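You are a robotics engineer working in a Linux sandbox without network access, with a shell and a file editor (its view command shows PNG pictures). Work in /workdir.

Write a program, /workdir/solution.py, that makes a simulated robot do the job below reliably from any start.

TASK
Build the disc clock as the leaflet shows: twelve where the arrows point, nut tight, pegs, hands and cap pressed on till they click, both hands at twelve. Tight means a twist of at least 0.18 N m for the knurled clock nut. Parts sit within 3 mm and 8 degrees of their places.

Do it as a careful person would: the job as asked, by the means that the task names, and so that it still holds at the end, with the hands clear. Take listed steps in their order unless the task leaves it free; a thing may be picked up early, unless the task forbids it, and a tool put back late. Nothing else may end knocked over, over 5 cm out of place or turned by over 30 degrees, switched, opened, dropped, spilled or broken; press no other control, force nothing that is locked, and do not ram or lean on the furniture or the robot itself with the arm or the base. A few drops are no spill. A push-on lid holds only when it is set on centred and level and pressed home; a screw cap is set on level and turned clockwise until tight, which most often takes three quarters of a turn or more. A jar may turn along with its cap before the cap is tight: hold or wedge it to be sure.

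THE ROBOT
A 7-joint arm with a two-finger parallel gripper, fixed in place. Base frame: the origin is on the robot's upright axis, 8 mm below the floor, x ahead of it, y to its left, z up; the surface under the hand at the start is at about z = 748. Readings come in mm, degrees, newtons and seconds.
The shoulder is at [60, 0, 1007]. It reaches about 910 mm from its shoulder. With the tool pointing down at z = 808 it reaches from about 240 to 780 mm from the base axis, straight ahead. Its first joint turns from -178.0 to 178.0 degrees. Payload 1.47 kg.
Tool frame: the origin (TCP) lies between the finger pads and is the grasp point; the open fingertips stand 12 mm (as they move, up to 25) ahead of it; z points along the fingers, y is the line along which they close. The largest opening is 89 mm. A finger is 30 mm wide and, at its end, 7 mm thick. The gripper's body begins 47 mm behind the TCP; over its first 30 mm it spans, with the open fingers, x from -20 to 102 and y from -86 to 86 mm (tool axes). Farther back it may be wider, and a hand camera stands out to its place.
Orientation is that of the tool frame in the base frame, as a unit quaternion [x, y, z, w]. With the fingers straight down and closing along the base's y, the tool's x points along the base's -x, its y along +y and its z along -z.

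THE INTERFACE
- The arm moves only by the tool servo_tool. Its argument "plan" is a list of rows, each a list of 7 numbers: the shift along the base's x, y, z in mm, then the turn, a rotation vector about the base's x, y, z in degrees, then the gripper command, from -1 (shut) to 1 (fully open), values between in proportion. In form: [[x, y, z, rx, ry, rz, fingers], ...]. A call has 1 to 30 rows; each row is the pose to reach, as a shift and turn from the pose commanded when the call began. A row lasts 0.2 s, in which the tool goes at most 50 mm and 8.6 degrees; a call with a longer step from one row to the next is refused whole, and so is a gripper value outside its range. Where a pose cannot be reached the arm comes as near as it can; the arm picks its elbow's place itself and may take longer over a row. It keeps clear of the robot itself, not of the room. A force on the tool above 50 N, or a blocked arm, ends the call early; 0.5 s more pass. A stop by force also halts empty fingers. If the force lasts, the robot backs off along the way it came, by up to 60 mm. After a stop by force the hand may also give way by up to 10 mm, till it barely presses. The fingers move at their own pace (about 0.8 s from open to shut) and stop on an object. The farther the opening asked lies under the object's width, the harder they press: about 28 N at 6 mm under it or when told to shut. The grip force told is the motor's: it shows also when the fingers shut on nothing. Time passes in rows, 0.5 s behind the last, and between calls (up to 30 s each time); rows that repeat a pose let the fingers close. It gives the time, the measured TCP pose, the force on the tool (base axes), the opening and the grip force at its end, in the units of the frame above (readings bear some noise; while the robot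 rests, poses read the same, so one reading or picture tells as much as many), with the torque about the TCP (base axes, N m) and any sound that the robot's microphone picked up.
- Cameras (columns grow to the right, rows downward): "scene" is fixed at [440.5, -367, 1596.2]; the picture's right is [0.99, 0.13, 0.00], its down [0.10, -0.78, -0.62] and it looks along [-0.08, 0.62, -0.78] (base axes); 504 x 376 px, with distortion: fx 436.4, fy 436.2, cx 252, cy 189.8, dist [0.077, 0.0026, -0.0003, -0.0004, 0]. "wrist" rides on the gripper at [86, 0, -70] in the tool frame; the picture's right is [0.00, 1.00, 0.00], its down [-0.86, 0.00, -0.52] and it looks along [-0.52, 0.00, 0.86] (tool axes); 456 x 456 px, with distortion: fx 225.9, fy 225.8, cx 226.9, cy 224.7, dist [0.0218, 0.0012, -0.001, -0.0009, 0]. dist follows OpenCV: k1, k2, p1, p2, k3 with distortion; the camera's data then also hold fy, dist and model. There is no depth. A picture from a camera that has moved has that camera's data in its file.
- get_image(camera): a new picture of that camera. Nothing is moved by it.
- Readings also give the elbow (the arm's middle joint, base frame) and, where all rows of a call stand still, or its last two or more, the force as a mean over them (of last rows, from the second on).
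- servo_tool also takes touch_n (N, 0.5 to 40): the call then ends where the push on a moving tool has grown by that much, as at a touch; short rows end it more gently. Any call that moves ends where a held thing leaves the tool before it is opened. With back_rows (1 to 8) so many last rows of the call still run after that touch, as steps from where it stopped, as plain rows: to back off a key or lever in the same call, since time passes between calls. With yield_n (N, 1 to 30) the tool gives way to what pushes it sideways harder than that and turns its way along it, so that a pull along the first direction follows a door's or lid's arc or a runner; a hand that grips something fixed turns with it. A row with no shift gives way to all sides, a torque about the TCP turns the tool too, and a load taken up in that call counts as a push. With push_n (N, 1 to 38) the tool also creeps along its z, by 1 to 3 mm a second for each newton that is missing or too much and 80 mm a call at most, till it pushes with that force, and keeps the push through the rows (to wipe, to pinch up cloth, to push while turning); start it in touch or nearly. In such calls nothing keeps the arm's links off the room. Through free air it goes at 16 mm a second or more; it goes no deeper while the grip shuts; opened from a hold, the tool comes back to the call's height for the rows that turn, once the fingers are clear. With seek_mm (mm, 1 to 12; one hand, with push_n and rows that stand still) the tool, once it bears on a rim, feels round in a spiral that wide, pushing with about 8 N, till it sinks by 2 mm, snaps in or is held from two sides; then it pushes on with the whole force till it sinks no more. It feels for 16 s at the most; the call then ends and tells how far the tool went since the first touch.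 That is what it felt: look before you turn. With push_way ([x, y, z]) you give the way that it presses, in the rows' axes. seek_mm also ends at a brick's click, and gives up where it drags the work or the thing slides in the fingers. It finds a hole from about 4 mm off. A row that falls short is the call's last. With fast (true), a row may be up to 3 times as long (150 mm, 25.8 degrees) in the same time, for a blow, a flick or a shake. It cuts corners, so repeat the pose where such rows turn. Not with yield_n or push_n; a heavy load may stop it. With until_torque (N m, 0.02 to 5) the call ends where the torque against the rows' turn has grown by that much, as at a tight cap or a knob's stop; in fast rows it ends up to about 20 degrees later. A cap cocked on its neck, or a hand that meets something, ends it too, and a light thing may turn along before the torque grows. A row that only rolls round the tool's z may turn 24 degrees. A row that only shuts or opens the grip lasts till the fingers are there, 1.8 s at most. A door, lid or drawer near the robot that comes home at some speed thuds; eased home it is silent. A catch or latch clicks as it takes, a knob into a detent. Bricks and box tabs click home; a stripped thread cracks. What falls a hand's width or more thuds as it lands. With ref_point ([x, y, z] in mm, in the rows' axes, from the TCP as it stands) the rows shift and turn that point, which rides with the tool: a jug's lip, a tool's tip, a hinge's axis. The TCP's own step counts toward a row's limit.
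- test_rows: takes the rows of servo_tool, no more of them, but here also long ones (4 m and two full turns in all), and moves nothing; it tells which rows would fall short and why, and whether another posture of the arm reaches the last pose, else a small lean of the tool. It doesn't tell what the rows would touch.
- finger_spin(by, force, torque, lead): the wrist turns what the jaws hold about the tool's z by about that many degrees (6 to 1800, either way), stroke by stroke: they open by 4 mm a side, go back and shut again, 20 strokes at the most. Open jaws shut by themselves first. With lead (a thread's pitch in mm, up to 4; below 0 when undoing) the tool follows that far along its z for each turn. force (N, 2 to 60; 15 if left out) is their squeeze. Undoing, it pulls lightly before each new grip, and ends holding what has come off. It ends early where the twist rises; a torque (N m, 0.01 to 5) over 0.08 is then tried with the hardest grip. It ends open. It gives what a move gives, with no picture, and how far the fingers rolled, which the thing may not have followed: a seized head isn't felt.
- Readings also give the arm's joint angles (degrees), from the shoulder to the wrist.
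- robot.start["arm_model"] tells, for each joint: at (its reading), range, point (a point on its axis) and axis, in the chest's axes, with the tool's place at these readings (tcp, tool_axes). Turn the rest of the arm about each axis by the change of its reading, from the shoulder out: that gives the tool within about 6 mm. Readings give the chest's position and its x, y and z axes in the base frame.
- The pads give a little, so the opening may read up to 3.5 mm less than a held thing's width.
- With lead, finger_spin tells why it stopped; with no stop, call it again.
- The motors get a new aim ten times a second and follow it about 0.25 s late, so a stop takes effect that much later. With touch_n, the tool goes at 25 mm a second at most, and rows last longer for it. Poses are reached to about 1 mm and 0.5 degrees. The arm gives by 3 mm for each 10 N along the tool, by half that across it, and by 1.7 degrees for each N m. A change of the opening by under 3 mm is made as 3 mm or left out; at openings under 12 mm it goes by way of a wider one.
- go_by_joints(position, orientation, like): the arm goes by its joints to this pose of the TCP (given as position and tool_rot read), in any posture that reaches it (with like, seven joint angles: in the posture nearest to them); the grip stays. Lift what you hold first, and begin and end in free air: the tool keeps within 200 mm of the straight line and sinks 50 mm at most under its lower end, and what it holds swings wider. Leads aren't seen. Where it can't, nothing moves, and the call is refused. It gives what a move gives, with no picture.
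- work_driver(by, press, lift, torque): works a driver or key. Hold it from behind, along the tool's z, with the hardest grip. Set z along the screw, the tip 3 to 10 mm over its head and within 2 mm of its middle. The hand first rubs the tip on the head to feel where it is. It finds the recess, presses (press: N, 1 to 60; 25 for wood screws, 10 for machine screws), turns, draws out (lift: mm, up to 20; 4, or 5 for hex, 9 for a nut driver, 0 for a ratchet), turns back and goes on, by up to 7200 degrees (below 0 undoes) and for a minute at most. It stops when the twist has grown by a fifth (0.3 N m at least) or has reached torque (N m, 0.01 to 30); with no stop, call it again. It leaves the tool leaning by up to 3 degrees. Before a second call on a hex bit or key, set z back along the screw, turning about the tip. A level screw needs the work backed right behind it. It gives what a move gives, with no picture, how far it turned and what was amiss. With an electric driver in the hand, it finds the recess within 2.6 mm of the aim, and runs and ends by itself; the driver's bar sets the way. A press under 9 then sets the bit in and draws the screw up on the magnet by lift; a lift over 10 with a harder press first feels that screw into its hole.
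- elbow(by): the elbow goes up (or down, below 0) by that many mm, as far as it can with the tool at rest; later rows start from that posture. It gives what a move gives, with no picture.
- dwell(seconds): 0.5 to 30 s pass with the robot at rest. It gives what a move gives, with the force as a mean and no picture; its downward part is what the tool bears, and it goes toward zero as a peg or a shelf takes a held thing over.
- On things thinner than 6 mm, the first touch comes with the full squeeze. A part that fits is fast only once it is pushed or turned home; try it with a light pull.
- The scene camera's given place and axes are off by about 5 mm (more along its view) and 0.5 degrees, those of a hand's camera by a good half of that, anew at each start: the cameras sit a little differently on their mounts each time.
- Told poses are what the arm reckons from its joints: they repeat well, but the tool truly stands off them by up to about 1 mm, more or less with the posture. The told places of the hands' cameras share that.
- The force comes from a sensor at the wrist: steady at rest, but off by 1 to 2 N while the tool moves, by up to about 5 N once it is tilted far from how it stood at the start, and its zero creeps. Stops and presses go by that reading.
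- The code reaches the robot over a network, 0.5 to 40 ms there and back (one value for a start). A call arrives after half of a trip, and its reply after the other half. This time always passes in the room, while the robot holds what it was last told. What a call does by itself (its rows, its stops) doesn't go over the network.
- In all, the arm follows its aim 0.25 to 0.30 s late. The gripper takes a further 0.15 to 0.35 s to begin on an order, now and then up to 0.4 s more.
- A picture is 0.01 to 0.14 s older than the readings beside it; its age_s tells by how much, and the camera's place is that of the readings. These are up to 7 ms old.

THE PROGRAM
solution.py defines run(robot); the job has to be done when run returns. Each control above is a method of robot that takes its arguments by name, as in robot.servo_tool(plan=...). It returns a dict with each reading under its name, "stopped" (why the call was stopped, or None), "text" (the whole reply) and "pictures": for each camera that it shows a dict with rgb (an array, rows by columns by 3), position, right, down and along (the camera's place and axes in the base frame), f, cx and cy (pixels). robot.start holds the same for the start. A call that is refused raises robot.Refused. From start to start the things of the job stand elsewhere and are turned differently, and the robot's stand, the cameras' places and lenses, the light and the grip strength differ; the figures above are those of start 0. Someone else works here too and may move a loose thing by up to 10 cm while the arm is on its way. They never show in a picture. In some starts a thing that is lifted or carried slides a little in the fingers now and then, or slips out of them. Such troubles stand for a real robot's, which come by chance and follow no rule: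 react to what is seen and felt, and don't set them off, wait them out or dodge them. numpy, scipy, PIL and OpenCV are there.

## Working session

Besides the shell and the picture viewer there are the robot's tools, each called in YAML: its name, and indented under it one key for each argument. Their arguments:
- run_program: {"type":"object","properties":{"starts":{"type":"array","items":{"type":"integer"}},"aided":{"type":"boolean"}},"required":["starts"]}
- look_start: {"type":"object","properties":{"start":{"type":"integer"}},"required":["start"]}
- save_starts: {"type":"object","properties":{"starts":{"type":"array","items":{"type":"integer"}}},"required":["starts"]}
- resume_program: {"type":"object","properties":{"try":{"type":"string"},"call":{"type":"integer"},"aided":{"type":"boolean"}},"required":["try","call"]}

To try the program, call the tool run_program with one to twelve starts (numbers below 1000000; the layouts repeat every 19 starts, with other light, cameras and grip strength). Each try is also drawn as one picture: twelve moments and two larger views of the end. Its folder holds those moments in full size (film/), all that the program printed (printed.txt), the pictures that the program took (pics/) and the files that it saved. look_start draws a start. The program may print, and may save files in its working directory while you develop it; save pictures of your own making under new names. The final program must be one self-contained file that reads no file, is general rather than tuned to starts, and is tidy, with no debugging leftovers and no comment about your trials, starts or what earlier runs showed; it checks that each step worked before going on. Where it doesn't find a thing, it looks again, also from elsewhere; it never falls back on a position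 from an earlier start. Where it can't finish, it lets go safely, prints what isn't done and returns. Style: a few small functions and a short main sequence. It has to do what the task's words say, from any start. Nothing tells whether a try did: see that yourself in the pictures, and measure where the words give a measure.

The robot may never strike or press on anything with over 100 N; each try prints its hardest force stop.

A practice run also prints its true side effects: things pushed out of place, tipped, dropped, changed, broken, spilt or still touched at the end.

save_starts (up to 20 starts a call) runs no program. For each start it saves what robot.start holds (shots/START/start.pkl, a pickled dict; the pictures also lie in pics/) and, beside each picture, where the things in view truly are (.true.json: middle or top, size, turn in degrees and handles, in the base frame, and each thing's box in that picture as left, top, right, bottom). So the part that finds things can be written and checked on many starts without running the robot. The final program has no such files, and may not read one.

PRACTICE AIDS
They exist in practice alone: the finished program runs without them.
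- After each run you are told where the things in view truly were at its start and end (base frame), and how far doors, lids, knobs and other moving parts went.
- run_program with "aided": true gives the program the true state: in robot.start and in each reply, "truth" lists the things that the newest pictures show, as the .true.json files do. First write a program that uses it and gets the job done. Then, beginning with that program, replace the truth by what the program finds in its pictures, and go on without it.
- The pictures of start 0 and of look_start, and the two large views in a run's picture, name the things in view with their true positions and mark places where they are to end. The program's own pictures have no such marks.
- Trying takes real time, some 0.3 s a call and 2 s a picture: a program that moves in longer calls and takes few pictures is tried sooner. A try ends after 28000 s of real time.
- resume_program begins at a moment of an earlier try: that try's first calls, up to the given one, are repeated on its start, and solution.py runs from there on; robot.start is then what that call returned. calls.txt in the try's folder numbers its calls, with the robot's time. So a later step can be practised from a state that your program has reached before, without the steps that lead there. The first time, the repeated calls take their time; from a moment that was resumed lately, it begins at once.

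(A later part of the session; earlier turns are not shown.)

```bash
cd /workdir && cat src/60_grasp.py
```

```text
# ---------------------------------------------------------------- taking and setting down

HOVER = 32
UPRIGHT = 8         # a part tilted less than this is taken to stand
OVERTURNED = 110    # a part tilted further than this cannot be stood up in one move


@dataclass
class Grasp:
    tool: np.ndarray
    width: int
    opening: int
    score: float


def best_grasp(part, relief, yaw, lean, exact):
    """The best grip with the tool turned that way. An exact one leaves the part's foot free."""
    shape, tool = part.shape, placed(pointing(yaw, lean), part.middle)
    across = apply(inv(tool) @ part.pose, shape.corners)[:, 1]
    width = round(np.ptp(across))
    tip, span = tip_of(width), 0 if exact else shape.length
    tool = tool @ shifted(0, (across.max() + across.min()) / 2, -tip)
    sides, rises = np.arange(-15 - span, 15.1 + span, 1.5), np.arange(-7, 14, 0.5)
    shifts = apply(turned(z=yaw), lattice(sides, 0, rises)).reshape(len(sides), -1, 3)
    axis, length = (apply(inv(tool), apply(part.pose, line) - shifts[:, :, None]) for line in
                    (np.outer(np.linspace(*shape.band, 12), UP), np.linspace([0, 0, 2], [span, 0, 2], 20)))
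    hold, on_blade = (np.clip(np.minimum(15 - abs(line[..., 0]), tip - line[..., 2]) / 4, 0, 1).mean(2) for line in (axis, length))
    if span:
        hold = np.maximum(hold * (abs(part.pose[2, 2]) > 0.9), 3 * on_blade)
    if exact:
        pads = apply(inv(part.pose), apply(tool, lattice([-15, 15], 0, tip)) + shifts[:, :, None])
        hold *= pads[..., 2].min(2) > max(shape.band[0] + 0.9, 2.2 * norm(part.pose[:2, 2]))
    elif tilt_of(part.pose) > OVERTURNED and not span:
        hold *= sides[:, None] > 8
    options = []
    for slack, margin, merit in ((12, 4, 0.45), (8, 2.5, 0.3), (5, 1.2, 0)):
        body = apply(tool, gripper(width if exact else width // 3, width + slack, margin))
        gaps = np.array([[relief.gap(body + shift)] for shift in shifts[:, 0]]) + rises - rises[0]
        scores = np.where((gaps > 0.9) & (hold > 0.3), hold + merit - abs(sides[:, None]) / 150 - abs(lean) / 60, -np.inf)
        options.append(Grasp(pose(shifts.reshape(-1, 3)[scores.argmax()]) @ tool, width, width + slack, scores.max()))
    return max(options, key=lambda grasp: grasp.score)


def grasps(bench, part, exact, leans):
    """The free grips on a part that the arm reaches, the best first."""
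    relief, found, tilted = bench.relief([part]), [], np.sin(np.radians(tilt_of(part.pose)))
    heading = bearing(part.pose[:, 0 if part.shape.length else 2])
    any_way = not part.shape.length and not (exact and tilted > 0.02)
    for turn, lean in product(range(0, 360, 15 if any_way else 180), {sign * lean for lean in leans for sign in (1, -1)}):
        grasp = best_grasp(part, relief, heading + turn, lean, exact)
        grasp.score -= tilted * abs(np.sin(np.radians(turn)) if part.shape in (DISC, NUT) else np.sin(np.radians(2 * turn)) / 2)
        grasp.score -= abs(wrapped(heading + turn - bench.arm.outward(part.middle))) / 2000
        found.append(grasp)
    return (grasp for grasp in sorted(found, key=lambda grasp: -grasp.score)
            if grasp.score > -np.inf and bench.reaches(shifted(z=HOVER + 8) @ grasp.tool))


def way_down(bench, relief, part, grasp, places, any_yaw=True, drop=0):
    """The first of the places, turned as suits the arm, where the gripped part can be let go, or None."""
    def fall(place):
        return max(-relief.gap(apply(place @ grip, body)), 0)

    def awkwardness(place):
        tool = place @ grip
        front = place[:, 0] if part.shape.length else place[:, 2] if 5 < tilt_of(place) < 175 else tool[:, 0]
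        return (fall(place) + abs(apart(apply(tool, -300 * UP), bench.arm.shoulder) - 420) / 200
                - front @ turned(z=bench.arm.outward(tool[:3, 3]))[:, 0])

    grip, body = inv(part.pose) @ grasp.tool, gripper(grasp.width, grasp.width + 7, 1.5)
    for place in places:
        options = [spun(place, 0, 0, yaw) for yaw in range(0, 360 if any_yaw else 1, 10)]
        for option in sorted((option for option in options if fall(option) <= drop), key=awkwardness):
            option = shifted(z=fall(option)) @ option
            if all(bench.reaches(shifted(z=lift) @ option @ grip) for lift in (0, 60)):
                return option
    return None


def pick(bench, part, grasp):
    arm = bench.arm
    bench.travel(shifted(z=HOVER) @ grasp.tool, WIDEST)
    seen, match = fit(part.shape, part.pose, [bench.look()], [3, 3, 0, 0, 0, 5], visible=bench.relief([part]).in_sight)
    if match < 0.3 or apart(apply(seen, part.shape.middle), part.middle) > 2.5:
        raise Trouble(f"the {part.shape.name} has moved")
    arm.grip(grasp.opening)
    if arm.move(grasp.tool, step=4, rest=1, touch_n=5) and arm.pose[2, 3] > grasp.tool[2, 3] + 2:
        raise Trouble(f"the fingers met something beside the {part.shape.name}")
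    if arm.grip(0) < 2:
        arm.grip(grasp.opening)
        raise Trouble(f"the fingers missed the {part.shape.name}")
    held = inv(arm.pose) @ part.pose
    held[1, 3] = (inv(grasp.tool) @ part.pose)[1, 3]
    bench.held, arm.clicked = Part(part.shape, held), False
    bench.loose.remove(part)


def let_go(bench):
    """Opens the fingers a little; gives the part as it then stands."""
    part = Part(bench.held.shape, bench.arm.pose @ bench.held.pose)
    bench.arm.grip(min(round(bench.arm.reading["width"]) + 8, WIDEST))
    bench.held = None
    bench.loose.append(part)
    return part


def set_down(bench, place):
    tool = place @ inv(bench.held.pose)
    bench.travel(shifted(z=12) @ tool)
    bench.arm.move(shifted(z=-3) @ tool, step=1, touch_n=3)
    bench.expect_free(None)
    return let_go(bench)


def free_spots(bench, part, reserved=()):
    """Places on the table with room all round, and more of it toward tall things; those near the part first."""
    relief = Relief([*reserved, bench.face, *bench.fixtures, *bench.loose], bench.jig[:3, 3])
    spots = apply(bench.jig, lattice(range(-110, 111, 10), range(-430, 250, 10), 0))
    relief.heights = np.minimum(*[cv2.distanceTransform(np.uint8(relief.heights < relief.table + height), cv2.DIST_L2, 5) - extra
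                                  for height, extra in ((1, 0), (22, 20))])
    merit = (np.minimum(relief.under(spots), 50 + part.shape.length) - apart(spots, part.middle) / 50
             - np.maximum(apart(spots, bench.arm.shoulder) - 580, 0) / 3)
    return spots[np.argsort(-merit)[:24:4]]


def places_on_face(bench):
    """Free places on the face, which is high enough for the hand to lie level beside it."""
    relief, sides = bench.relief(), sorted(range(0, 360, 15), key=lambda side: abs(wrapped(side - FREE_SIDE)))
    places = [bench.face.pose @ turned(z=side) @ shifted(radius, 0, FACE.height) for radius in (62, 48) for side in sides]
    return [place for place in places if relief.gap(apply(place, circle(12, 1))) > 0]


def ways_to_stand(bench, part):
    places = places_on_face(bench) + [peg.pose @ shifted(z=RED_PEG.height) for peg in bench.built[::-1] if peg.shape is RED_PEG]
    return ((grasp, places, 0) for grasp in grasps(bench, part, True, (0, 4, 8, 15, 25)))


def ways_to_park(bench, part, spots, turn, leans=(0, 10, 20), drop=13):
    """Grips and places that bring a part to a free spot, turned toward upright by so many degrees."""
    for grasp in grasps(bench, part, False, leans):
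        hinge = np.cross(part.pose[:3, 2], UP) if 1 < tilt_of(part.pose) < 160 else grasp.tool[:3, 1]
        resting = Part(part.shape, spun(part.pose, *hinge / norm(hinge) * turn))
        yield grasp, [pose(spot - resting.lowest) @ resting.pose for spot in spots], drop


def rearrange(bench, part, reserved=()):
    """Stands a peg or the cap up if one move does that; else brings the part to where there is room."""
    relief, tilt, spots = bench.relief([part]), tilt_of(part.pose), free_spots(bench, part, reserved)
    if reserved or tilt < 1:
        better = []
    elif part.shape.length and tilt > OVERTURNED:
        better = ways_to_park(bench, part, spots, 112, [28], 25)
    elif part.shape.length or part.shape.radius > 10:
        better = ways_to_park(bench, part, spots, min(tilt, 30))
    elif tilt > OVERTURNED:
        better = chain(ways_to_park(bench, part, [place[:3, 3] for place in places_on_face(bench)], tilt - 90, (0, 4), 2),
                       ways_to_park(bench, part, spots, tilt - 100))
    else:
        better = ways_to_stand(bench, part)
    for grasp, places, drop in chain(better, ways_to_park(bench, part, spots, 0)):
        place = way_down(bench, relief, part, grasp, places, drop=drop)
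        if place is not None:
            pick(bench, part, grasp)
            return set_down(bench, place)
    raise Trouble(f"the {part.shape.name} cannot be taken where it lies")
```

```bash
cd /workdir && cat src/70_steps.py
```

```text
# ---------------------------------------------------------------- the face

FREE_SIDE = 130     # from twelve, anticlockwise: where the hand has room to lie level
SEARCH = [(0, 0), (1, 0), (-1, 0), (0, 1), (0, -1)]


def scoop(face, tilt, depth, opening, lift):
    """The tool pose with the lower finger so deep under the face's rim, and the rim raised by lift."""
    return (face @ turned(z=FREE_SIDE) @ shifted(FACE.radius, 0, lift) @ turned(y=-90 - tilt)
            @ shifted(opening / 2, 0, depth - tip_of(opening)) @ turned(z=-90))


def measure_face(bench):
    views = bench.look_round(apply(bench.face.pose, FACE.height * UP + [0, 12, 0]), [(200, 25), (240, 25)])
    face, match = fit(DIAL, bench.face.pose, views, [10, 10, 8, 3, 3, 5], (12, 8, 5, 3, 2, 2))
    if match < 0.5:
        raise Trouble("the face is not where it was")
    bench.face.pose = toward_twelve(face, views)
    return bench.face.pose


def clear_the_way(bench):
    """Moves the parts aside that the face would cover or the level hand would touch."""
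    lane = apply(turned(z=FREE_SIDE) @ shifted(200), block(220, 100, 1))
    reserved = [Part(Shape("room for the face", "wood", [circle(126, 5), lane + 5 * UP]), placed(frame, [*frame[:2, 3], bench.jig[2, 3]]))
                for frame in (bench.jig, bench.face.pose)]
    room = Relief(reserved, bench.jig[:3, 3])
    for _ in range(12):
        in_the_way = [part for part in bench.loose if room.under(part.middle) > room.table + 1]
        if not in_the_way:
            return
        rearrange(bench, bench.examine(in_the_way[0]), reserved)


def draw_out(arm, face):
    """Draws the lower finger out from under the face."""
    away = pose(50 * (face @ turned(z=FREE_SIDE))[:3, 0]) @ arm.pose
    if arm.move(away, step=4):
        arm.move(away, step=4)


def lift_face(bench):
    """Slides a finger under the face's rim, levels the hand and shuts it; gives the face's pose in the hand."""
    arm, face = bench.arm, bench.face.pose
    outward = (face @ turned(z=FREE_SIDE))[:3, 0]
    bench.travel(pose(45 * outward) @ scoop(face, 31, 23, 34, -1.5), 34)
    if not arm.move(scoop(face, 31, 23, 34, -1.5), step=8, rest=2):
        arm.move(scoop(face, 30, 23, 34, 4), pose(-3 * outward) @ scoop(face, 10, 23, 20, 29), opening=[34, 20], step=4, rest=2)
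        if abs(arm.grip(0) - FACE.height) < 4:
            arm.move(scoop(face, 0, 23, 15, 70), step=10, rest=2)
            return inv(scoop(face, 0, 23, 15, 0)) @ face
        arm.move(scoop(face, 31, 23, 34, -1.5), opening=34, step=4, rest=2)
    draw_out(arm, face)
    raise Trouble("the fingers missed the face")


def release_face(bench, held, place):
    """Lets the face, which hangs just over its place, tip onto it."""
    arm = bench.arm
    lift, depth = (inv(place) @ arm.pose @ held)[2, 3], FACE.radius - norm(apply(inv(held), 25 * UP)[:2])
    arm.move(scoop(place, 3, depth, 20, lift), opening=20, rest=3)
    arm.move(scoop(place, 13, depth, 26, 13), opening=26, step=2, rest=1)
    draw_out(arm, place)
    bench.face.pose = place


def lower_face(bench, held, seat):
    """Brings the face down over the spindle, or else back to where it lay."""
    arm = bench.arm
    for x, y in SEARCH:
        aim = shifted(2 * x, 2 * y) @ seat
        for height in (64, 58):
            if arm.reading["width"] < FACE.height - 4:
                raise Trouble("the face slipped out")
            held = inv(arm.pose) @ fit(FACE, arm.pose @ held, [bench.look()], [8, 8, 1, 1, 1, 0], (12, 8, 5, 3, 2))[0]
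            arm.move(shifted(z=height) @ aim @ inv(held), step=20, rest=3)
        arm.move(shifted(z=22) @ aim @ inv(held), step=2, rest=2, touch_n=4)
        if (inv(seat) @ arm.pose @ held)[2, 3] < 27:
            return release_face(bench, held, aim)
        arm.move(shifted(z=64) @ aim @ inv(held), step=10, rest=2)
    arm.move(*[shifted(z=height) @ bench.face.pose @ inv(held) for height in (70, 27)], step=15, rest=2)
    release_face(bench, held, bench.face.pose)
    raise Trouble("the face does not go over the spindle")


def is_mounted(bench, seat):
    return (abs(step_between(seat, measure_face(bench))) < [4, 4, 2.5, 1.5, 1.5, 5]).all()


def mount_face(bench, attempt):
    seat = bench.jig @ shifted(z=JIG.height)
    clear_the_way(bench)
    if not is_mounted(bench, seat):
        lower_face(bench, lift_face(bench), seat)
        if not is_mounted(bench, seat):
            raise Trouble("the face does not sit on the movement")


# ---------------------------------------------------------------- the small parts

@dataclass
class Step:
    shape: Shape
    height: float       # of the seated part's foot over the face
    entry: float        # how far over its seat the part first meets the hole or the spindle
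    started: float      # how near to its seat it has to be before it is let go
    force: float        # with which it is pushed there
    hour: int = 0       # of a peg


def seat_of(bench, step):
    if step.hour:
        return bench.face.pose @ turned(z=-30 * step.hour) @ shifted(83, 0, FACE.height + step.height)
    axis = next((part for part in bench.built if part.shape is NUT), bench.face).middle
    return pose([*axis[:2], bench.face.pose[2, 3] + FACE.height + step.height], (0, 0, bearing(bench.face.pose[:, 0])))


def inspect_spindle(bench, step):
    """Finds the spindle's axis anew, as the movement has play in its jig; gives the step's part if it is on it."""
    seat = seat_of(bench, step)
    views = bench.look_round(bench.face.middle + 40 * UP)
    for nut in (part for part in bench.built if part.shape is NUT):
        nut.pose, _ = fit(NUT, nut.pose, views, [3, 3, 1, 0, 0, 0], visible=bench.relief([nut]).in_sight)
    guesses = [shifted(z=rise) @ seat @ pose(step.shape.middle, (roll, 0, 0)) @ pose(-step.shape.middle)
               for rise in (0, 5) for roll in (0, 180)[:1 + bool(step.shape.length)]]
    part = Part(step.shape, *best_fit(step.shape, guesses, views, [1, 1, 4, 5, 5, 15], (10, 6, 4, 3, 2)))
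    if part.match < 0.38 or part.pose[2, 3] < seat[2, 3] - 2.5:
        return None
    bench.loose = [part] + [other for other in bench.loose if other.shape is not step.shape]
    return part


def inspect_peg(bench, peg):
    """Looks how a peg stands in its hole once it is let go; gives it if it is there."""
    bench.travel(placed(pointing(bearing(bench.arm.pose[:, 0])), peg.middle + (HOVER + 20) * UP), WIDEST)
    seen, match = fit(peg.shape, peg.pose, [bench.look()], [0.3, 0.3, 0.5, 15, 15, 0], (10, 6, 4, 3, 2), pivot=2 * UP)
    if match < 0.4:
        return None
    peg.pose = seen
    return peg


def choose(bench, shape, seat, attempt):
    """The loose part of that kind to take next: one on the face, then those that lie, then the nearest."""
    for wide in (False, True, None):
        parts = [part for part in bench.loose if part.shape is shape]
        parts = [part for part in parts if apart(part.middle, bench.face.middle) < FACE.radius] or parts
        if parts:
            parts.sort(key=lambda part: (tilt_of(part.pose) < UPRIGHT, apart(part.middle, seat[:3, 3])))
            return parts[attempt // 2 % len(parts)]
        if wide is not None:
            bench.scan(wide)
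    raise Trouble(f"no {shape.name} is to be seen")


def is_within(part, seat, height):
    """Whether the part stands no more than so high over its seat, in line with it."""
    if part is None:
        return False
    off = inv(seat) @ part.pose
    return norm(off[:2, 3]) < 3 and off[2, 3] < height and tilt_of(off) < 25 and not (part.shape.length and abs(bearing(off[:, 0])) > 4)


def find_hole(bench, view, seat):
    """A peg's seat as the picture shows it. The clock turns a little in its jig as the pegs go in."""
    hole, match = fit(HOLE, shifted(z=6) @ seat, [view], [3, 3, 0, 0, 0, 0], (12, 8, 5, 3, 2))
    if match < 0.5:
        return seat
    turn = bearing(hole[:3, 3] - bench.face.middle) - bearing(seat[:3, 3] - bench.face.middle)
    bench.face.pose = spun(bench.face.pose, 0, 0, wrapped(turn))
    return shifted(z=-6) @ hole


def insert(bench, step, seat):
    """Starts the held part on its way into the hole or down the spindle, and lets it go."""
    arm, held = bench.arm, bench.held
    bench.travel(shifted(z=step.entry + 20) @ seat @ inv(held.pose))
    view = bench.look()
    if step.hour:
        seat = find_hole(bench, view, seat)
    seen, match = fit(held.shape, arm.pose @ held.pose, [view], [3, 0.1, 0.1, 0, 0, 2], (12, 8, 5, 3, 2), axes=arm.pose)
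    if match > 0.4 and apart(seen[:3, 3], (arm.pose @ held.pose)[:3, 3]) > 2.5:
        held.pose = inv(arm.pose) @ seen
    height = step.entry + 4
    for x, y in SEARCH:
        aim = shifted(x, y) @ seat @ inv(held.pose)
        bench.expect_free(arm.move(shifted(z=height) @ aim, step=6, rest=1))
        arm.move(shifted(z=step.started - 1) @ aim, step=1.5, rest=1, touch_n=3)
        height = (arm.push(step.force) @ held.pose)[2, 3] - seat[2, 3]
        bench.expect_free(None)
        if height < step.started or arm.clicked:
            arm.unload()
            return let_go(bench)
        arm.move(shifted(z=4) @ arm.pose, rest=1)
        height = (arm.pose @ held.pose)[2, 3] - seat[2, 3]
    raise Trouble(f"the {held.shape.name} does not go on")


def tighten(bench, nut, seat):
    arm = bench.arm
    tool = placed(pointing(arm.outward(nut.middle)), [*nut.middle[:2], seat[2, 3] + tip_of(26) + 3.5])
    for _ in range(5):
        bench.travel(shifted(z=8) @ tool, 36)
        arm.move(tool, step=4)
        arm.call("finger_spin", by=900, force=15, torque=0.25, lead=0.75)
        if "torque asked" in arm.reading["text"]:
            return
    raise Trouble("the nut does not get tight")


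def press(bench, part):
    """Presses a part home with the fingertips, which stand astride the spindle where that sticks out."""
    arm, opening, top = bench.arm, 9 if part.shape.length else 0, apply(part.pose, part.shape.height * UP)
    tool = placed(pointing(bearing(arm.pose[:, 0])), top + tip_of(opening) * UP)
    bench.travel(shifted(z=6) @ tool, opening)
    arm.move(shifted(z=-3) @ tool, step=2, touch_n=2)
    if tilt_of(part.pose) > 4 and part.shape in (RED_PEG, BROWN_PEG):
        righted = pose((apply(part.pose, 2 * UP) - top) * [1, 1, 0]) @ arm.pose
        arm.move(arm.pose, arm.pose, arm.pose, righted, step=1, rest=2, push_n=3, push_way=[0, 0, -1])
    arm.push(12, 17, 23, 30, 38)
    if opening:
        arm.grip(20)
    if not arm.clicked:
        raise Trouble(f"the {part.shape.name} did not click")


def fetch(bench, part, seat):
    """Takes the part upright, once it has been stood up or moved as needed; gives the seat, turned to suit the grip."""
    for _ in range(5):
        if tilt_of(part.pose) < UPRIGHT:
            part.pose, relief = pose(part.middle - part.shape.middle, (0, 0, bearing(part.pose[:, 0]))), bench.relief([part])
            for grasp in grasps(bench, part, True, (0, 6, 12)):
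                place = way_down(bench, relief, part, grasp, [shifted(z=1) @ seat], not part.shape.length)
                if place is not None:
                    pick(bench, part, grasp)
                    return shifted(z=-1) @ place
        part = bench.examine(rearrange(bench, part))
    raise Trouble(f"the {part.shape.name} cannot be set upright")


def mount(bench, attempt, step):
    part = None if step.hour else inspect_spindle(bench, step)
    arm, seat = bench.arm, seat_of(bench, step)
    part = part or bench.examine(choose(bench, step.shape, seat, attempt))
    if not is_within(part, seat, step.started + 4) or attempt % 3 == 2 and not arm.clicked and step.shape is not NUT:
        part = insert(bench, step, fetch(bench, part, seat))
        if not arm.clicked:
            part = inspect_peg(bench, part) if step.hour else inspect_spindle(bench, step)
            if not is_within(part, seat_of(bench, step), step.started + 4):
                raise Trouble(f"the {step.shape.name} did not stay in line with its seat")
    if step.shape is NUT:
        tighten(bench, part, seat)
        part = inspect_spindle(bench, step)
    if step.shape in (DISC, NUT):
        measure_face(bench)
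        if not is_within(part, seat_of(bench, step), 2):
            raise Trouble(f"the {step.shape.name} is not down on its seat")
    elif not arm.clicked:
        press(bench, part)
    bench.loose.remove(part)
    bench.built.append(Part(step.shape, seat_of(bench, step)))
    arm.clicked = False


STEPS = ([Step(DISC, 0, 35, 2, 4), Step(NUT, 6, 29, 6, 3)]
         + [Step(RED_PEG, -6, 6, 4, 10, hour) for hour in (12, 3, 6, 9)]
         + [Step(BROWN_PEG, -6, 6, 4, 10, hour) for hour in (1, 2, 11, 4, 10, 5, 7, 8)]
         + [Step(HOUR_HAND, 15, 20, 5.5, 10), Step(MINUTE_HAND, 22.5, 12.5, 7, 10), Step(CAP, 30, 5, 3, 10)])


# ---------------------------------------------------------------- the job

def put_aside(bench):
    if bench.held:
        part = Part(bench.held.shape, bench.arm.pose @ bench.held.pose)
        grasp = Grasp(bench.arm.pose, round(bench.arm.reading["width"]), 0, 0)
        hanging = Part(part.shape, pointing(0) @ bench.held.pose)
        places = [pose(spot - way.lowest) @ way.pose for way in (part, hanging) for spot in free_spots(bench, part)]
        place = way_down(bench, bench.relief(), part, grasp, places, drop=13)
        if place is None:
            raise Trouble(f"there is no room to put the {part.shape.name} down")
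        set_down(bench, place)


def persist(action, bench, *arguments, tries=8):
    """Tries a step till it works; between the tries it empties the hand and looks for parts that went astray."""
    for attempt in range(tries):
        try:
            put_aside(bench)
            if attempt and action is not survey and len(bench.loose + bench.built) != len(STEPS):
                bench.scan(wide=attempt > 1)
            return action(bench, attempt, *arguments)
        except Trouble:
            if attempt == tries - 1:
                raise


def check_clock(bench):
    views = bench.look_round(bench.face.middle + 45 * UP, [(200, 25), (240, 25)])
    for step, part in zip(STEPS, bench.built):
        seen, match = fit(part.shape, part.pose, views, [3, 3, 3, 0, 0, 10], (8, 5, 3, 2), visible=bench.relief([part]).in_sight)
        if match > 0.4 and not is_within(Part(part.shape, seen), seat_of(bench, step), 3):
            print(f"The {part.shape.name} looks out of place.")


def build(bench):
    persist(survey, bench, tries=4)
    persist(mount_face, bench, tries=4)
    for step in STEPS:
        persist(mount, bench, step)
    check_clock(bench)


def give_up(bench, trouble):
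    left = [step.shape.name for step in STEPS[len(bench.built):]]
    print(f"Stopped, as {trouble}. Not mounted: {', '.join(left)}.")
    with suppress(Trouble):
        put_aside(bench)
    with suppress(Trouble):
        bench.arm.grip(min(bench.arm.reading["width"] + 8, WIDEST))
        bench.arm.move(shifted(z=80) @ bench.arm.pose, step=10)


def run(robot):
    bench = Bench(robot)
    try:
        build(bench)
    except Trouble as trouble:
        give_up(bench, trouble)
```

```bash
cd /workdir && cat src/30_vision.py src/35_finding.py
```

```text
# ---------------------------------------------------------------- seeing

@dataclass
class Camera:
    mount: np.ndarray       # the true camera frame within the told one
    wood: np.ndarray        # the chroma that the kit's wood has in this light


class View:
    """A wrist picture, with where it was taken from."""

    def __init__(self, camera, picture, fingers=()):
        self.camera, self.lens = camera, picture
        self.rgb = cv2.GaussianBlur(picture["rgb"].astype(np.float32), (0, 0), 0.7)
        self.told = pose(picture["position"])
        self.told[:3, :3] = np.transpose([picture["right"], picture["down"], picture["along"]])
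        self.shade, self.chroma = np.log(self.rgb[..., 1] + 4), -np.diff(np.log(self.rgb + 4))
        self.maps = {}
        self.open = np.pad(np.ones(np.subtract(self.rgb.shape[:2], 6), np.float32), 3)
        for finger in fingers:
            outline = cv2.convexHull(self.pixels(finger).astype(np.int32))
            cv2.fillConvexPoly(self.open, outline, 0)

    @property
    def frame(self):
        return self.told @ self.camera.mount

    def pixels(self, points):
        lens, local = self.lens, apply(inv(self.frame), points)
        x, y = np.moveaxis(local[..., :2] / np.maximum(local[..., 2:], 10), -1, 0)
        k1, k2, p1, p2, k3 = lens["dist"]
        r = np.minimum(x * x + y * y, 4)
        gain = 1 + r * (k1 + r * (k2 + r * k3))
        return np.stack([lens["f"] * (x * gain + 2 * p1 * x * y + p2 * (r + 2 * x * x)) + lens["cx"],
                         lens["fy"] * (y * gain + 2 * p2 * x * y + p1 * (r + 2 * y * y)) + lens["cy"]], -1)

    def likeness(self, colour):
        """A map from -1 to 1 that is positive where the picture has that colour."""
        if colour not in self.maps:
            self.maps[colour] = np.clip(self.measure(colour), -1, 1).astype(np.float32)
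        return self.maps[colour]

    def measure(self, colour):
        if colour in ("dark", "light"):
            kind = cv2.MORPH_BLACKHAT if colour == "dark" else cv2.MORPH_TOPHAT
            return cv2.morphologyEx(self.shade, kind, np.ones((23, 23))) / 0.2 - 2
        red, yellow = np.moveaxis(self.chroma - self.camera.wood, -1, 0)
        ruddy = red - 0.6 * yellow      # zero for wood and for grey things, lit or shaded
        if colour == "fringe":          # the blurred edges of red and blue things look brown
            return ndimage.binary_dilation(ndimage.binary_opening((ruddy > 0.42) | (yellow < -0.5), iterations=2), iterations=4)
        if colour == "brown":
            return np.where(self.likeness("fringe"), -1, (ruddy - 0.085) / 0.07)
        if colour == "brass":
            glare = ndimage.binary_dilation(self.rgb[..., 1] > 247, iterations=3)
            glare &= ndimage.binary_dilation(ndimage.binary_opening(yellow > 0.5), iterations=20)
            return np.where(glare, 1, (yellow - 0.3) / 0.15)
        return {"red": (ruddy - 0.38) / 0.2,
                "green": np.minimum(-ruddy - 0.2, -red - 0.25) / 0.15,
                "blue": (-yellow - 0.48) / 0.12,
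                "wood": np.minimum(yellow + 0.15, 0.2 - abs(ruddy)) / 0.1}[colour]

    def shows(self, colour, points):
        """The likeness at these points in space; 0 where they are out of sight."""
        return sample(self.likeness(colour) * self.open, self.pixels(points))


def sample(image, pixels):
    grid = pixels.astype(np.float32)
    if grid.ndim == 2:
        return cv2.remap(image, grid[None], None, cv2.INTER_LINEAR)[0]
    return cv2.remap(image, grid, None, cv2.INTER_LINEAR)


def level_grid(centre, half, pitch):
    steps = np.arange(-half, half + pitch / 2, pitch)
    return lattice(steps, steps, 0).reshape(len(steps), -1, 3) + centre


def outline(shape, where, view):
    """Points in space on the shape's silhouette, and its outward normals in the picture."""
    hulls = []
    for piece in shape.pieces:
        corners = apply(where, piece)
        pixels = view.pixels(corners)
        order = cv2.convexHull(pixels.astype(np.float32), returnPoints=False)[:, 0]
        order = np.r_[order, order[0]]
        edges = np.diff(pixels[order], axis=0)
        lengths = norm(edges, axis=1) + 1e-9
        normals = edges[:, ::-1] * [1, -1] / lengths[:, None]
        run = np.r_[0, np.cumsum(lengths)]
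        marks = np.arange(0, run[-1], max(2, run[-1] / 150))
        points = np.transpose([np.interp(marks, run, axis) for axis in corners[order].T])
        hulls.append((points, normals[np.searchsorted(run, marks, "right") - 1],
                      normals, (normals * pixels[order[:-1]]).sum(1)))
    points, normals = (np.vstack([hull[k] for hull in hulls]) for k in (0, 1))
    just_outside = view.pixels(points) + normals
    keep = sample(view.open, just_outside) > 0.99
    if shape.colour == "brown":
        keep &= sample(view.likeness("fringe"), just_outside) < 0.5
    for _, _, sides, offsets in hulls:
        keep &= (just_outside @ sides.T - offsets).max(1) > 0
    return points[keep], normals[keep]


def edge_offsets(view, colour, pixels, normals, reach):
    """How far along each normal the colour ends, in pixels, and how clearly it does."""
    steps = np.arange(-reach - 2, reach + 2.1, 0.5)
    profile = sample(view.likeness(colour), pixels[:, None] + steps[:, None] * normals[:, None])
    total = np.cumsum(profile, 1)
    clarity = np.clip(np.minimum(total.max(1), total.max(1) - total[:, -1]) / 2, 0, 1)
    rough = steps[total.argmax(1)] + 0.25
    across = rough[:, None] + np.arange(-2.25, 2.3, 0.5)
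    colours = sample(view.rgb, pixels[:, None] + across[..., None] * normals[:, None])
    contrast = colours[:, :1] - colours[:, -1:]
    cover = ((colours - colours[:, -1:]) * contrast).sum(2) / ((contrast ** 2).sum(2) + 1e-6)
    return rough + np.clip(np.clip(cover, 0, 1).sum(1) / 2 - 2.5, -1, 1), clarity


def edge_equations(shape, where, view, reach, visible):
    """Silhouette points, how fast each crosses its edge as it moves, its offset and its clarity."""
    points, normals = outline(shape, where, view)
    if visible:
        keep = visible(points, view.frame[:3, 3])
        points, normals = points[keep], normals[keep]
    if not len(points):
        return points, points, np.zeros(0), np.zeros(0)
    pixels = view.pixels(points[:, None] + np.vstack([np.zeros(3), 0.1 * np.eye(3)]))
    slopes = ((pixels[:, 1:] - pixels[:, :1]) * normals[:, None]).sum(2) / 0.1
    return (points, slopes) + edge_offsets(view, shape.colour, pixels[:, 0], normals, reach)


def motion_rows(frame, points, slopes):
    """How the edges move with a small shift and turn along the frame's axes."""
    slopes = slopes @ frame[:3, :3]
    return np.c_[slopes, np.radians(np.cross(apply(inv(frame), points), slopes))]


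def fit(shape, where, views, loose, reaches=(6, 4, 3, 2, 2), axes=np.eye(4), pivot=None, visible=None, calibrate=False):
    """Moves a shape till its silhouette lies on the pictures' edges; gives the pose and the share that does.

    loose tells how far the first guess may be off along and about the axes. With calibrate, the camera's
    seat on its mount is solved for as well.
    """
    stiffness = 1 / np.maximum(np.r_[loose, np.multiply(calibrate, [4, 4, 4, 0.5, 0.5, 0.5])], 1e-4) ** 2
    moved, match = np.zeros(12), 0
    for reach in reaches:
        hinge = placed(axes, apply(where, shape.middle if pivot is None else pivot))
        found = [edge_equations(shape, where, view, reach, visible) for view in views]
        rows = np.vstack([np.c_[motion_rows(hinge, *edges[:2]), -motion_rows(view.frame, *edges[:2])]
                          for view, edges in zip(views, found)])
        offsets, clarity = (np.concatenate([edges[k] for edges in found]) for k in (2, 3))
        if len(offsets) < 8:
            return where, 0
        change = np.zeros(12)
        for scale in (reach, reach / 2, reach / 4):
            weighted = rows.T * clarity / (1 + ((offsets - rows @ change) / scale) ** 2)
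            change = np.linalg.solve(weighted @ rows + np.diag(stiffness), weighted @ offsets - stiffness * moved)
        moved += change
        where = hinge @ pose(change[:3], change[3:6]) @ inv(hinge) @ where
        if calibrate:
            views[0].camera.mount = views[0].camera.mount @ pose(change[6:9], change[9:])
        match = np.mean(clarity * np.exp(-(offsets - rows @ change) ** 2))
    return where, match


def patches(mask, grid):
    """The connected patches of a mask over a level grid, each as its points."""
    labels, _ = ndimage.label(mask)
    return [grid[window][labels[window] == k + 1] for k, window in enumerate(ndimage.find_objects(labels))]


def wooden_things(views, centre):
    """Middle, sides (the shorter first) and the shorter side's bearing of every large wooden patch."""
    grid = level_grid(centre, 800, 2)
    for view in views:
        wood = ndimage.binary_opening(view.shows("wood", grid) > 0, iterations=2)
        for patch in patches(wood, grid):
            middle, sides, angle = cv2.minAreaRect(patch[:, :2].astype(np.float32))
            if min(sides) > 80:
                yield np.r_[middle, centre[2]], np.sort(sides), angle + 90 * (sides[0] > sides[1]), view


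def best_fit(shape, guesses, views, loose, reaches):
    fits = [fit(shape, guess, views, loose, reaches) for guess in guesses]
    return max(fits, key=lambda result: result[1], default=(None, 0))


def toward_twelve(face, views):
    """Turns the face's frame so that x points at the widest of its four numerals."""
    def ink(frame, patch):
        return np.mean([np.maximum(view.shows("dark", apply(frame, patch)), 0) for view in views])

    frames = [face @ turned(z=angle) for angle in range(0, 360, 30)]
    numeral = lattice(range(46, 66), range(-10, 11), FACE.height)
    first = max(range(3), key=lambda k: sum(ink(frame, numeral) for frame in frames[k::3]))
    return max(frames[first::3], key=lambda frame: ink(frame, lattice(range(42, 70), range(-15, 16), FACE.height)))


class Relief:
    """How high things stand over each square millimetre of the table."""

    def __init__(self, things, centre):
        self.origin, self.table = centre[:2] - 1000, centre[2]
        self.heights = np.full((2000, 2000), self.table, np.float32)
        pieces = [apply(thing.pose, piece) for thing in things for piece in thing.shape.pieces]
        for piece in sorted(pieces, key=lambda corners: corners[:, 2].max()):
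            hull = cv2.convexHull(np.rint(piece[:, :2] - self.origin).astype(np.int32))
            cv2.fillConvexPoly(self.heights, hull, piece[:, 2].max())

    def under(self, points):
        cells = np.clip(np.rint(points[..., :2] - self.origin).astype(int), 0, len(self.heights) - 1)
        return self.heights[cells[..., 1], cells[..., 0]]

    def gap(self, points):
        return (points[..., 2] - self.under(points)).min()

    def in_sight(self, points, eye):
        rays = (eye - points) / (eye - points)[..., 2:]
        return np.all([points[..., 2] + rise > self.under(points + rise * rays) for rise in (3, 6, 10, 20, 35)], 0)


def attitudes(shape, heading):
    """The ways in which a part may have come to rest, upright first."""
    if shape.length:
        return [turned(z=heading) @ turned(x=roll) for roll in (0, 45, -45, 135, -135, 180)]
    tilts = [35, 90] if shape in (DISC, NUT) else [60, 120]
    tipped = [turned(z=yaw + tilt / 2) @ turned(y=tilt) for tilt in tilts for yaw in range(0, 360, 60)]
    return [turned()] + tipped + [turned(y=180)] * (shape not in (DISC, NUT))


def plausibility(shape, where, views, relief):
    """Favours a pose that rests on something, and that stands or lies square."""
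    points, tilt = apply(where, shape.points), tilt_of(where)
    supports = np.unique(relief.under(points))
    merit = 0.04 * (abs(wrapped(4 * tilt)) < 0.1) + 0.04 * (tilt < 0.1 and not shape.length)
    if tilt < 15:
        supports = np.r_[supports, supports[supports > relief.table + 10] - shape.band[0]]
    if tilt < 30 and shape is RED_PEG:      # upside down it has the same outline, but its stem shows within that
        top = apply(where, lathe((2, 18), (4, 18), (6, 18)))
        merit -= 2 * max(min(sample(view.shade, view.pixels(top)).std() for view in views) - 0.1, 0)
    return merit - 0.03 * abs(points[:, 2].min() - supports).min()


def recognise(shape, middle, heading, views, relief):
    """The part that lies about there, in the pose that matches the pictures best."""
    def refined(attitude, middle, loose, reaches=(4, 3, 2, 2)):
        where, match = fit(shape, placed(attitude, middle) @ pose(-shape.middle), views, loose, reaches, visible=relief.in_sight)
        return Part(shape, where, match + plausibility(shape, where, views, relief))

    fits = [refined(attitude, middle, [9, 9, 6, 15, 15, 15], (12, 8, 5, 3, 2)) for attitude in attitudes(shape, heading)]
    for part in fits[:1] + sorted(fits[1:], key=lambda part: -part.match)[:4]:
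        hinge = np.cross(UP, part.pose[:3, 2]) + 1e-9
        square = turned(*hinge / norm(hinge) * -wrapped(4 * tilt_of(part.pose)) / 4) @ part.pose
        fits += [refined(square, part.middle, [4, 4, 4, 0, 0, 20]), refined(part.pose, part.middle, [4, 4, 4, 20, 20, 20])]
    return max(fits, key=lambda part: part.match)


def find_parts(views, relief, centre, half, fixed):
    """The loose parts that the pictures show round a place, among the fixed things."""
    grid = level_grid(centre, half + 40, 1)
    grid[..., 2] = relief.under(grid) + 8
    bounds = Relief([thing for thing in fixed if thing.shape is KEEP_OUT], np.r_[centre[:2], relief.table])
    inside = (abs(grid - centre)[..., :2].max(2) < half) & (bounds.under(grid) < relief.table + 1)
    sights = [(view, view.pixels(grid), relief.in_sight(grid, eye) * (100 / norm(grid - eye, axis=2)) ** 6)
              for view in views for eye in [view.frame[:3, 3]]]
    for colour in dict.fromkeys(shape.colour for shape in SMALL_PARTS):
        votes = sum(sample(view.likeness(colour) * view.open, pixels) * weight for view, pixels, weight in sights)
        room = ndimage.distance_transform_edt(ndimage.binary_fill_holes(votes > 0))
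        wanted = np.all([inside] + [apart(grid, thing.middle) > thing.shape.radius + 4
                                    for thing in fixed if thing.shape.colour == colour], 0)
        while (room * wanted).max() > 3.5:
            cell = np.unravel_index((room * wanted).argmax(), room.shape)
            spot, distance = grid[cell], apart(grid, grid[cell])
            shapes = sorted((shape for shape in SMALL_PARTS if shape.colour == colour),
                            key=lambda shape: abs(0.9 * shape.radius - room[cell]))
            part = Part(shapes[0], pose(spot), 0)
            if room[cell] >= room[distance < 3].max():
                heading = bearing(grid[(room > 0) & (distance < 40)].mean(0) - spot)
                for shape in shapes:
                    if part.match < 0.6:
                        part = max(part, recognise(shape, spot, heading, views, relief), key=lambda part: part.match)
            if part.match > 0.38 and all(norm(part.middle - thing.middle) > 6 for thing in fixed):
                yield part
            room[distance < part.shape.radius + part.shape.length + 5] = 0
```

```bash
cd /workdir && cat mk.py dev/hook.py dev/y3.py; cat P D T L; ls runs | tail -30
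```

```text
import sys,glob,base64
# mk.py final | mk.py [state.pk] [stop=N] [skip=a,b]
s=''.join(open(f).read() for f in sorted(glob.glob('src/*.py')))
A=sys.argv[1:]; O=dict(a.split('=') for a in A if '=' in a); F=[a for a in A if a.endswith('.pk')]
if 'final' not in A:
    s+=open('dev/spy.py').read()+f"STOP={O.get('stop',999)}\nSKIP=[{O.get('skip','')}]\n"
    s+=f'STATE=pickle.loads(base64.b64decode({base64.b64encode(open(F[0],"rb").read())!r}))\n' if F else 'STATE=None\n'
    s+=open('dev/hook.py').read()+''.join(open(a).read() for a in A if a.endswith('.py'))
open('solution.py','w').write(s); compile(s,'solution.py','exec')
import functools
_B=[None]; R=None
def _K(): return inv(_B[0].jig@turned(z=-90)@shifted(-255))
def pd(p): return f'{p.shape.name} {apply(_K(),p.middle)} t{tilt_of(p.pose):.0f} y{bearing((_K()@p.pose)[:,0 if tilt_of(p.pose)<5 or p.shape.length else 2]):.0f} m{p.match:.2f}'
def tru(p):
    if not R.truth: return ''
    c=apply(p.pose,(p.shape.corners.min(0)+p.shape.corners.max(0))/2); T=[t for t in R.truth if p.shape.name in t['name']]
    if not T: return '<->'
    t=min(T,key=lambda t:norm(t['centre']-c)); return f"<true{_K()[:3,:3]@(t['centre']-c)} t{t['tilt']}>"
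def hook(owner,name,after=None,before=None):
    d=globals() if owner is None else None; f=d[name] if d else getattr(owner,name)
    @functools.wraps(f)
    def g(*a,**k):
        if before: before(*a,**k)
        r=f(*a,**k)
        if after: after(r,*a,**k)
        return r
    if d: d[name]=g
    else: setattr(owner,name,g)
SH={s.name:s for s in list(globals().values()) if isinstance(s,Shape)}
def _save(action,b,*a,**k):
    f=lambda L:[(p.shape.name,p.pose) for p in L if p]
    log(f'=== {action.__name__} {[(s.shape.name,s.hour) for s in a if isinstance(s,Step)]} call {R.n} cpu {time.process_time():.0f} real {time.time()-T0:.0f}')
    pickle.dump(dict(n=R.n,k=_N[0],mount=b.camera.mount,wood=b.camera.wood,jig=b.jig,fixtures=f(b.fixtures),loose=f(b.loose),built=f(b.built),face=f([b.face]),opening=b.arm.opening,model=R.start['arm_model']),open(f'state_{R.n:04d}.pk','wb'))
_N=[0]; _persist=persist
def persist(action,b,*a,**k):
    _N[0]+=1
    if STATE and _N[0]<STATE['k']: return
    if _N[0]>STOP or _N[0] in SKIP: return
    _save(action,b,*a); return _persist(action,b,*a,**k)
def _init(r,b,robot):
    _B[0]=b
    if STATE:
        S=STATE; f=lambda L:[Part(SH[n],p) for n,p in L]
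        b.camera.mount,b.camera.wood,b.jig,b.arm.opening=S['mount'],S['wood'],S['jig'],S['opening']
        b.fixtures,b.loose,b.built,b.face=f(S['fixtures']),f(S['loose']),f(S['built']),f(S['face'])[0]; R.K=_K()
hook(Bench,'__init__',_init)
hook(Trouble,'__init__',lambda r,e,m:log('!!! TROUBLE',m,'call',R.n))
hook(None,'find_fixtures',lambda *a:setattr(R,'K',_K()))
hook(Bench,'scan',lambda r,b,*a,**k:log('scan',len(b.loose),'; '.join(pd(p) for p in b.loose if len(b.loose)+len(b.built)!=17)))
hook(Bench,'examine',lambda r,b,p:log('examined',pd(r),tru(r),'im',R.n))
hook(None,'pick',lambda r,b,p,g:log(f'picked sc{g.score:.2f} o{g.opening-g.width} lean{180-tilt_of(g.tool):.0f} w{b.arm.reading["width"]} at',apply(b.held.pose,p.shape.middle),tru(Part(p.shape,b.arm.pose@b.held.pose))))
hook(None,'let_go',lambda r,b:log('let go',pd(r),tru(r)))
hook(None,'measure_face',lambda r,b:log('face',pd(b.face),tru(b.face)))
def _push(r,arm,*f):
    b=_B[0]; p=Part(b.held.shape,arm.pose@b.held.pose) if b.held else None; f=(*f[:1],round(float(r[2,3]-arm.pose[2,3]),1))
    log(' push',f,'CLICK'*arm.clicked,*((apply(_K(),p.pose[:3,3]),tru(p)) if p else (apply(_K(),arm.pose[:3,3]),R.near(R.last))))
hook(Arm,'push',_push)
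def _fit(r,shape,where,*a,**k):
    who=sys._getframe(2).f_code.co_name
    if who not in('refined','best_fit','<listcomp>','find_fixtures'):
        d=step_between(where,r[0]); log(f' fit {who} {shape.name} {_K()[:3,:3]@d[:3]} {d[3:] if norm(d[3:])>.5 else ""} m{r[1]:.2f}')
hook(None,'fit',_fit)
_run=run
def run(robot):
    global R,T0
    T0=time.time(); R=Spy(robot)
    if STATE: R.start=dict(R.start,arm_model=STATE['model']); R.n=STATE['n']
    try: _run(R)
    except Exception: log(traceback.format_exc()); raise
    log(f'END call {R.n} cpu {time.process_time():.0f} real {time.time()-T0:.0f}')
hook(None,'inspect_spindle',lambda r,b,s:log('on spindle',r and pd(r)))
hook(None,'best_fit',lambda r,sh,*a:log(' best_fit',pd(Part(sh,*r))) if sh in SMALL_PARTS else 0)
def way(a,k=.5): w=-k*turned(z=a.outward(a.pose[:3,3]))[:3,0]-UP; return (w/norm(w)).round(3).tolist()
def over(a,xy): return placed(a.pose,[*xy[:2],a.pose[2,3]])
def st(a): return f"{apply(_K(),a.pose[:3,3])-[296.1,73.2,0]} F{_K()[:3,:3]@a.reading['wrist_force']-[.6,-.8,0]} {R.near(R.last).split('tilt')[1]}"
def build(b):
    a=b.arm; a.opening=0; K=inv(_K()); T=a.pose
    for dx,dy in ((0,0),(0,-1),(0,-2),(0,-3),(0,1),(0,2),(1,-1),(2,-1),(-1,-1),(-2,-1)):
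        hole=apply(K,[296.1+dx,73.2+dy,82]); a.move(placed(T,hole),step=6,rest=2); o=[st(a)]
        for dz in (-3,-2,-2): a.move(shifted(z=dz)@a.pose,step=1.1,rest=3); o.append(st(a))
        log('S',dx,dy,*o); a.move(shifted(z=7)@a.pose,step=2,rest=2)
#!/bin/bash
# compact per-call details
./D $1 $2 $3 300 | sed 's/ t[0-9]* \[/ [/; s/ q \[[^]]*\]//; s/{like[^}]*}//; s/<[a-z ]*\[/<[/; s/ in\[[^]]*\]//; s/, yield_n: 1/y/; s/push_n: /p/; s/touch_n: /t/; s/\[ /[/g; s/\. / /g;s/ \]/]/g; s/tilt /t/' | cut -c1-150
#!/bin/bash
# D run from to [width]: per-call details
sed -n "/^#$2 /,/^#$3 /p" runs/$1/log.txt | sed "s/, .push_way.: \[0, 0, -1\]//; s/'//g; s/stopped in row \([0-9]*\): the force on the tool changed.*/TOUCH\1/; s/; the commanded pose.*//; s/  */ /g; s/servo {plan: /{/" | cut -c1-${4:-200}
#!/bin/bash
# T run : troubles per step
for d in $(ls -d runs/$1*); do echo -n "## ${d#runs/}: "; grep -E '^===|TROUBLE|^END|Error' $d/log.txt | sed "s/=== mount \[('\(...\)[^,]*, \([0-9]*\))\] call \([0-9]*\).*/\1\2@\3/; s/=== \([a-z_]*\).*/\1/; s/!!! TROUBLE the /!/; s/ call \([0-9]*\)$/#\1/" | tr '\n' ' '; echo; done
#!/bin/bash
for d in $(ls -d runs/$1*); do echo "##### $d"; grep -v '^#' $d/log.txt | cut -c1-${2:-220}; tail -4 $d/printed.txt; done
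025_start25
025_start26
025_start27
025_start29
025_start30
025_start32
025_start33
025_start35
025_start37
026_start25
027_start33
028_start33
029_start38
029_start40
029_start41
029_start42
029_start44
029_start45
029_start46
029_start48
029_start49
029_start52
029_start54
029_start56
030_start38
030_start40
030_start44
030_start48
031_start48
032_start48
```

```bash
cd /workdir && grep '^S' runs/032_start48/log.txt | cut -c1-260; cat dev/spy.py; ls dev
```

```text
S 0 0 [-0.4 -0.6 81.2] F[ 0.  -0.1 -0. ]  0/0> [-0.2 -0.9 78.1] F[ 0.5 -0.7  0.7]  0/0> [-0.2 -0.5 77.6] F[-0.  -3.3  3.9]  0/0> [-0.1 -0.7 76.8] F[-0.1 -2.8  4.8]  0/0>
S 0 -1 [-0.3 -1.4 82.3] F[ 0.3  0.4 -0.1]  0/0> [-0.1 -1.  79. ] F[-0.1  0.2 -0. ]  0/0> [-0.1 -0.9 77.7] F[0.1 0.  1.8]  0/0> [-0.1 -1.  76.7] F[-0.1 -0.   3. ]  0/0>
S 0 -2 [-0.  -2.2 81.5] F[0.1 0.2 0.1]  0/0> [-0.1 -2.4 78.4] F[ 0.2  0.2 -0.3]  3/0> [-0.3 -1.9 77.4] F[1.3 2.2 2.1]  3/0> [-0.1 -1.8 75.9] F[0.6 1.  4.6]  3/0>
S 0 -3 [-0.4 -3.  82.3] F[-0.3  0.3 -0.5]  3/0> [-0.5 -3.  79.5] F[ 0.  -0.1 -0.3]  3/0> [-0.1 -2.5 77.9] F[0.6 1.4 0.9]  3/0> [-0.2 -2.7 77.5] F[1.7 1.9 2.6]  4/0>
S 0 1 [-0.2  1.3 82.2] F[ 0.1 -0.1 -0.5]  9/0> [-0.4  1.5 78.6] F[ 0.1 -0.1 -0.2]  9/0> [-0.5  1.3 77.9] F[ 0.1  0.2 -0.2]  9/0> [-0.1  1.8 76.4] F[-0.2  0.1  2.1]  9/0>
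S 0 2 [-0.6  2.4 81.8] F[ 0.2  0.3 -0.4]  9/0> [-0.3  2.7 79.8] F[ 0.1  0.3 -0.4]  9/0> [-0.2  2.7 77.7] F[ 0.2  0.3 -0.4]  9/0> [-0.2  3.  76.6] F[0.1 0.5 1.9]  9/0>
S 1 -1 [ 1.8 -0.7 82.2] F[ 0.2  0.2 -0.3]  9/0> [ 2.  -0.7 78.5] F[ 0.1  0.2 -0.2]  9/0> [ 2.  -0.5 77.8] F[ 0.2  0.3 -0.2]  9/0> [ 2.1 -0.3 76.2] F[-0.1  0.5  2.1]  9/0>
S 2 -1 [ 1.9 -0.9 81.8] F[-0.1  0.2 -0.6]  9/0> [ 2.1 -0.8 79.8] F[ 0.2  0.3 -0.4]  9/0> [ 2.1 -0.8 77.9] F[-0.   0.5 -0.4]  9/0> [ 2.1 -0.5 76.1] F[-0.4  0.1  1.9]  9/0>
S -1 -1 [-1.4 -1.4 82.1] F[-0.1  0.2 -0.3]  9/0> [-1.1 -1.1 79.8] F[ 0.5  0.2 -0.6]  9/0> [-1.4 -1.3 77.8] F[ 0.1  0.1 -0.1]  9/0> [-1.  -1.  76.2] F[-0.2 -0.1  2.3]  9/0>
S -2 -1 [-1.9 -0.6 81.9] F[ 0.2  0.3 -0.7]  9/0> [-2.1 -0.4 78.8] F[-0.2  0.5 -0. ]  9/0> [-2.2 -0.5 76.8] F[ 0.   0.1 -0. ]  9/0> [-2.1 -0.1 76.4] F[-0.2  0.2  2.4]  9/0>
import sys, pickle, time, base64, traceback
np.set_printoptions(suppress=True,linewidth=200,precision=1)
LOG=open('log.txt','w')
def log(*a): print(*a,file=LOG,flush=True)
class Spy:
    SKIP=('time','position','tool_rot','wrist_','width','gripper_force','joint','elbow','chest','truth','mean force')
    def __init__(s,robot): s.r=robot; s.start=robot.start; s.Refused=robot.Refused; s.n=0; s.K=np.eye(4); s.last=robot.start; s.truth=None
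    def __getattr__(s,name):
        def f(**kw):
            s.n+=1
            a={k:(len(v) if k=='plan' else np.round(v,1).tolist() if k in('push_way','like') else v) for k,v in kw.items() if k not in('position','orientation')}
            try: r=getattr(s.r,name)(**kw)
            except s.Refused as e: log(f'#{s.n}',name,a,'REFUSED',e); raise
            s.truth=r.get('truth')
            if name=='get_image':
                r['reading']={k:v for k,v in s.last.items() if k not in('pictures','truth')}; pickle.dump(r,open(f'im_{s.n:04d}.pkl','wb')); log(f'#{s.n} image')
            elif 'position' in r:
                s.last=r
                log(f'#{s.n}',name[:5],a or '',f"t{r['time']:.0f}",apply(s.K,r['position']),'F',s.K[:3,:3]@r['wrist_force'],'w',r['width'],'q',np.round(r['joint angles']).astype(int)[[2,4,6]],s.near(r),' | '.join(l for l in r['text'].split('\n') if not l.startswith(s.SKIP)))
            else: log(f'#{s.n}',name,r['text'])
            return r
        return f
    def near(s,r):
        if not r.get('truth'): return ''
        T=pose(r['position'],Rotation.from_quat(r['tool_rot']).as_rotvec(degrees=True)); tip=apply(T,[0,0,22])
        t=min(r['truth'],key=lambda t:norm(t['centre']-tip)-(15 if 'hand' in t['name'] else 0))
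        if norm(t['centre']-tip)>70: return ''
        return f"<{t['name'][6:11]} {apply(s.K,t['centre'])} in{apply(inv(T),t['centre'])} tilt {t['tilt']}/{180-tilt_of(T):.0f}>"
base.py
e1.py
e2.py
e3.py
hook.py
kin.py
spy.py
x0.py
x1.py
x2.py
x3.py
y1.py
y2.py
y3.py
```

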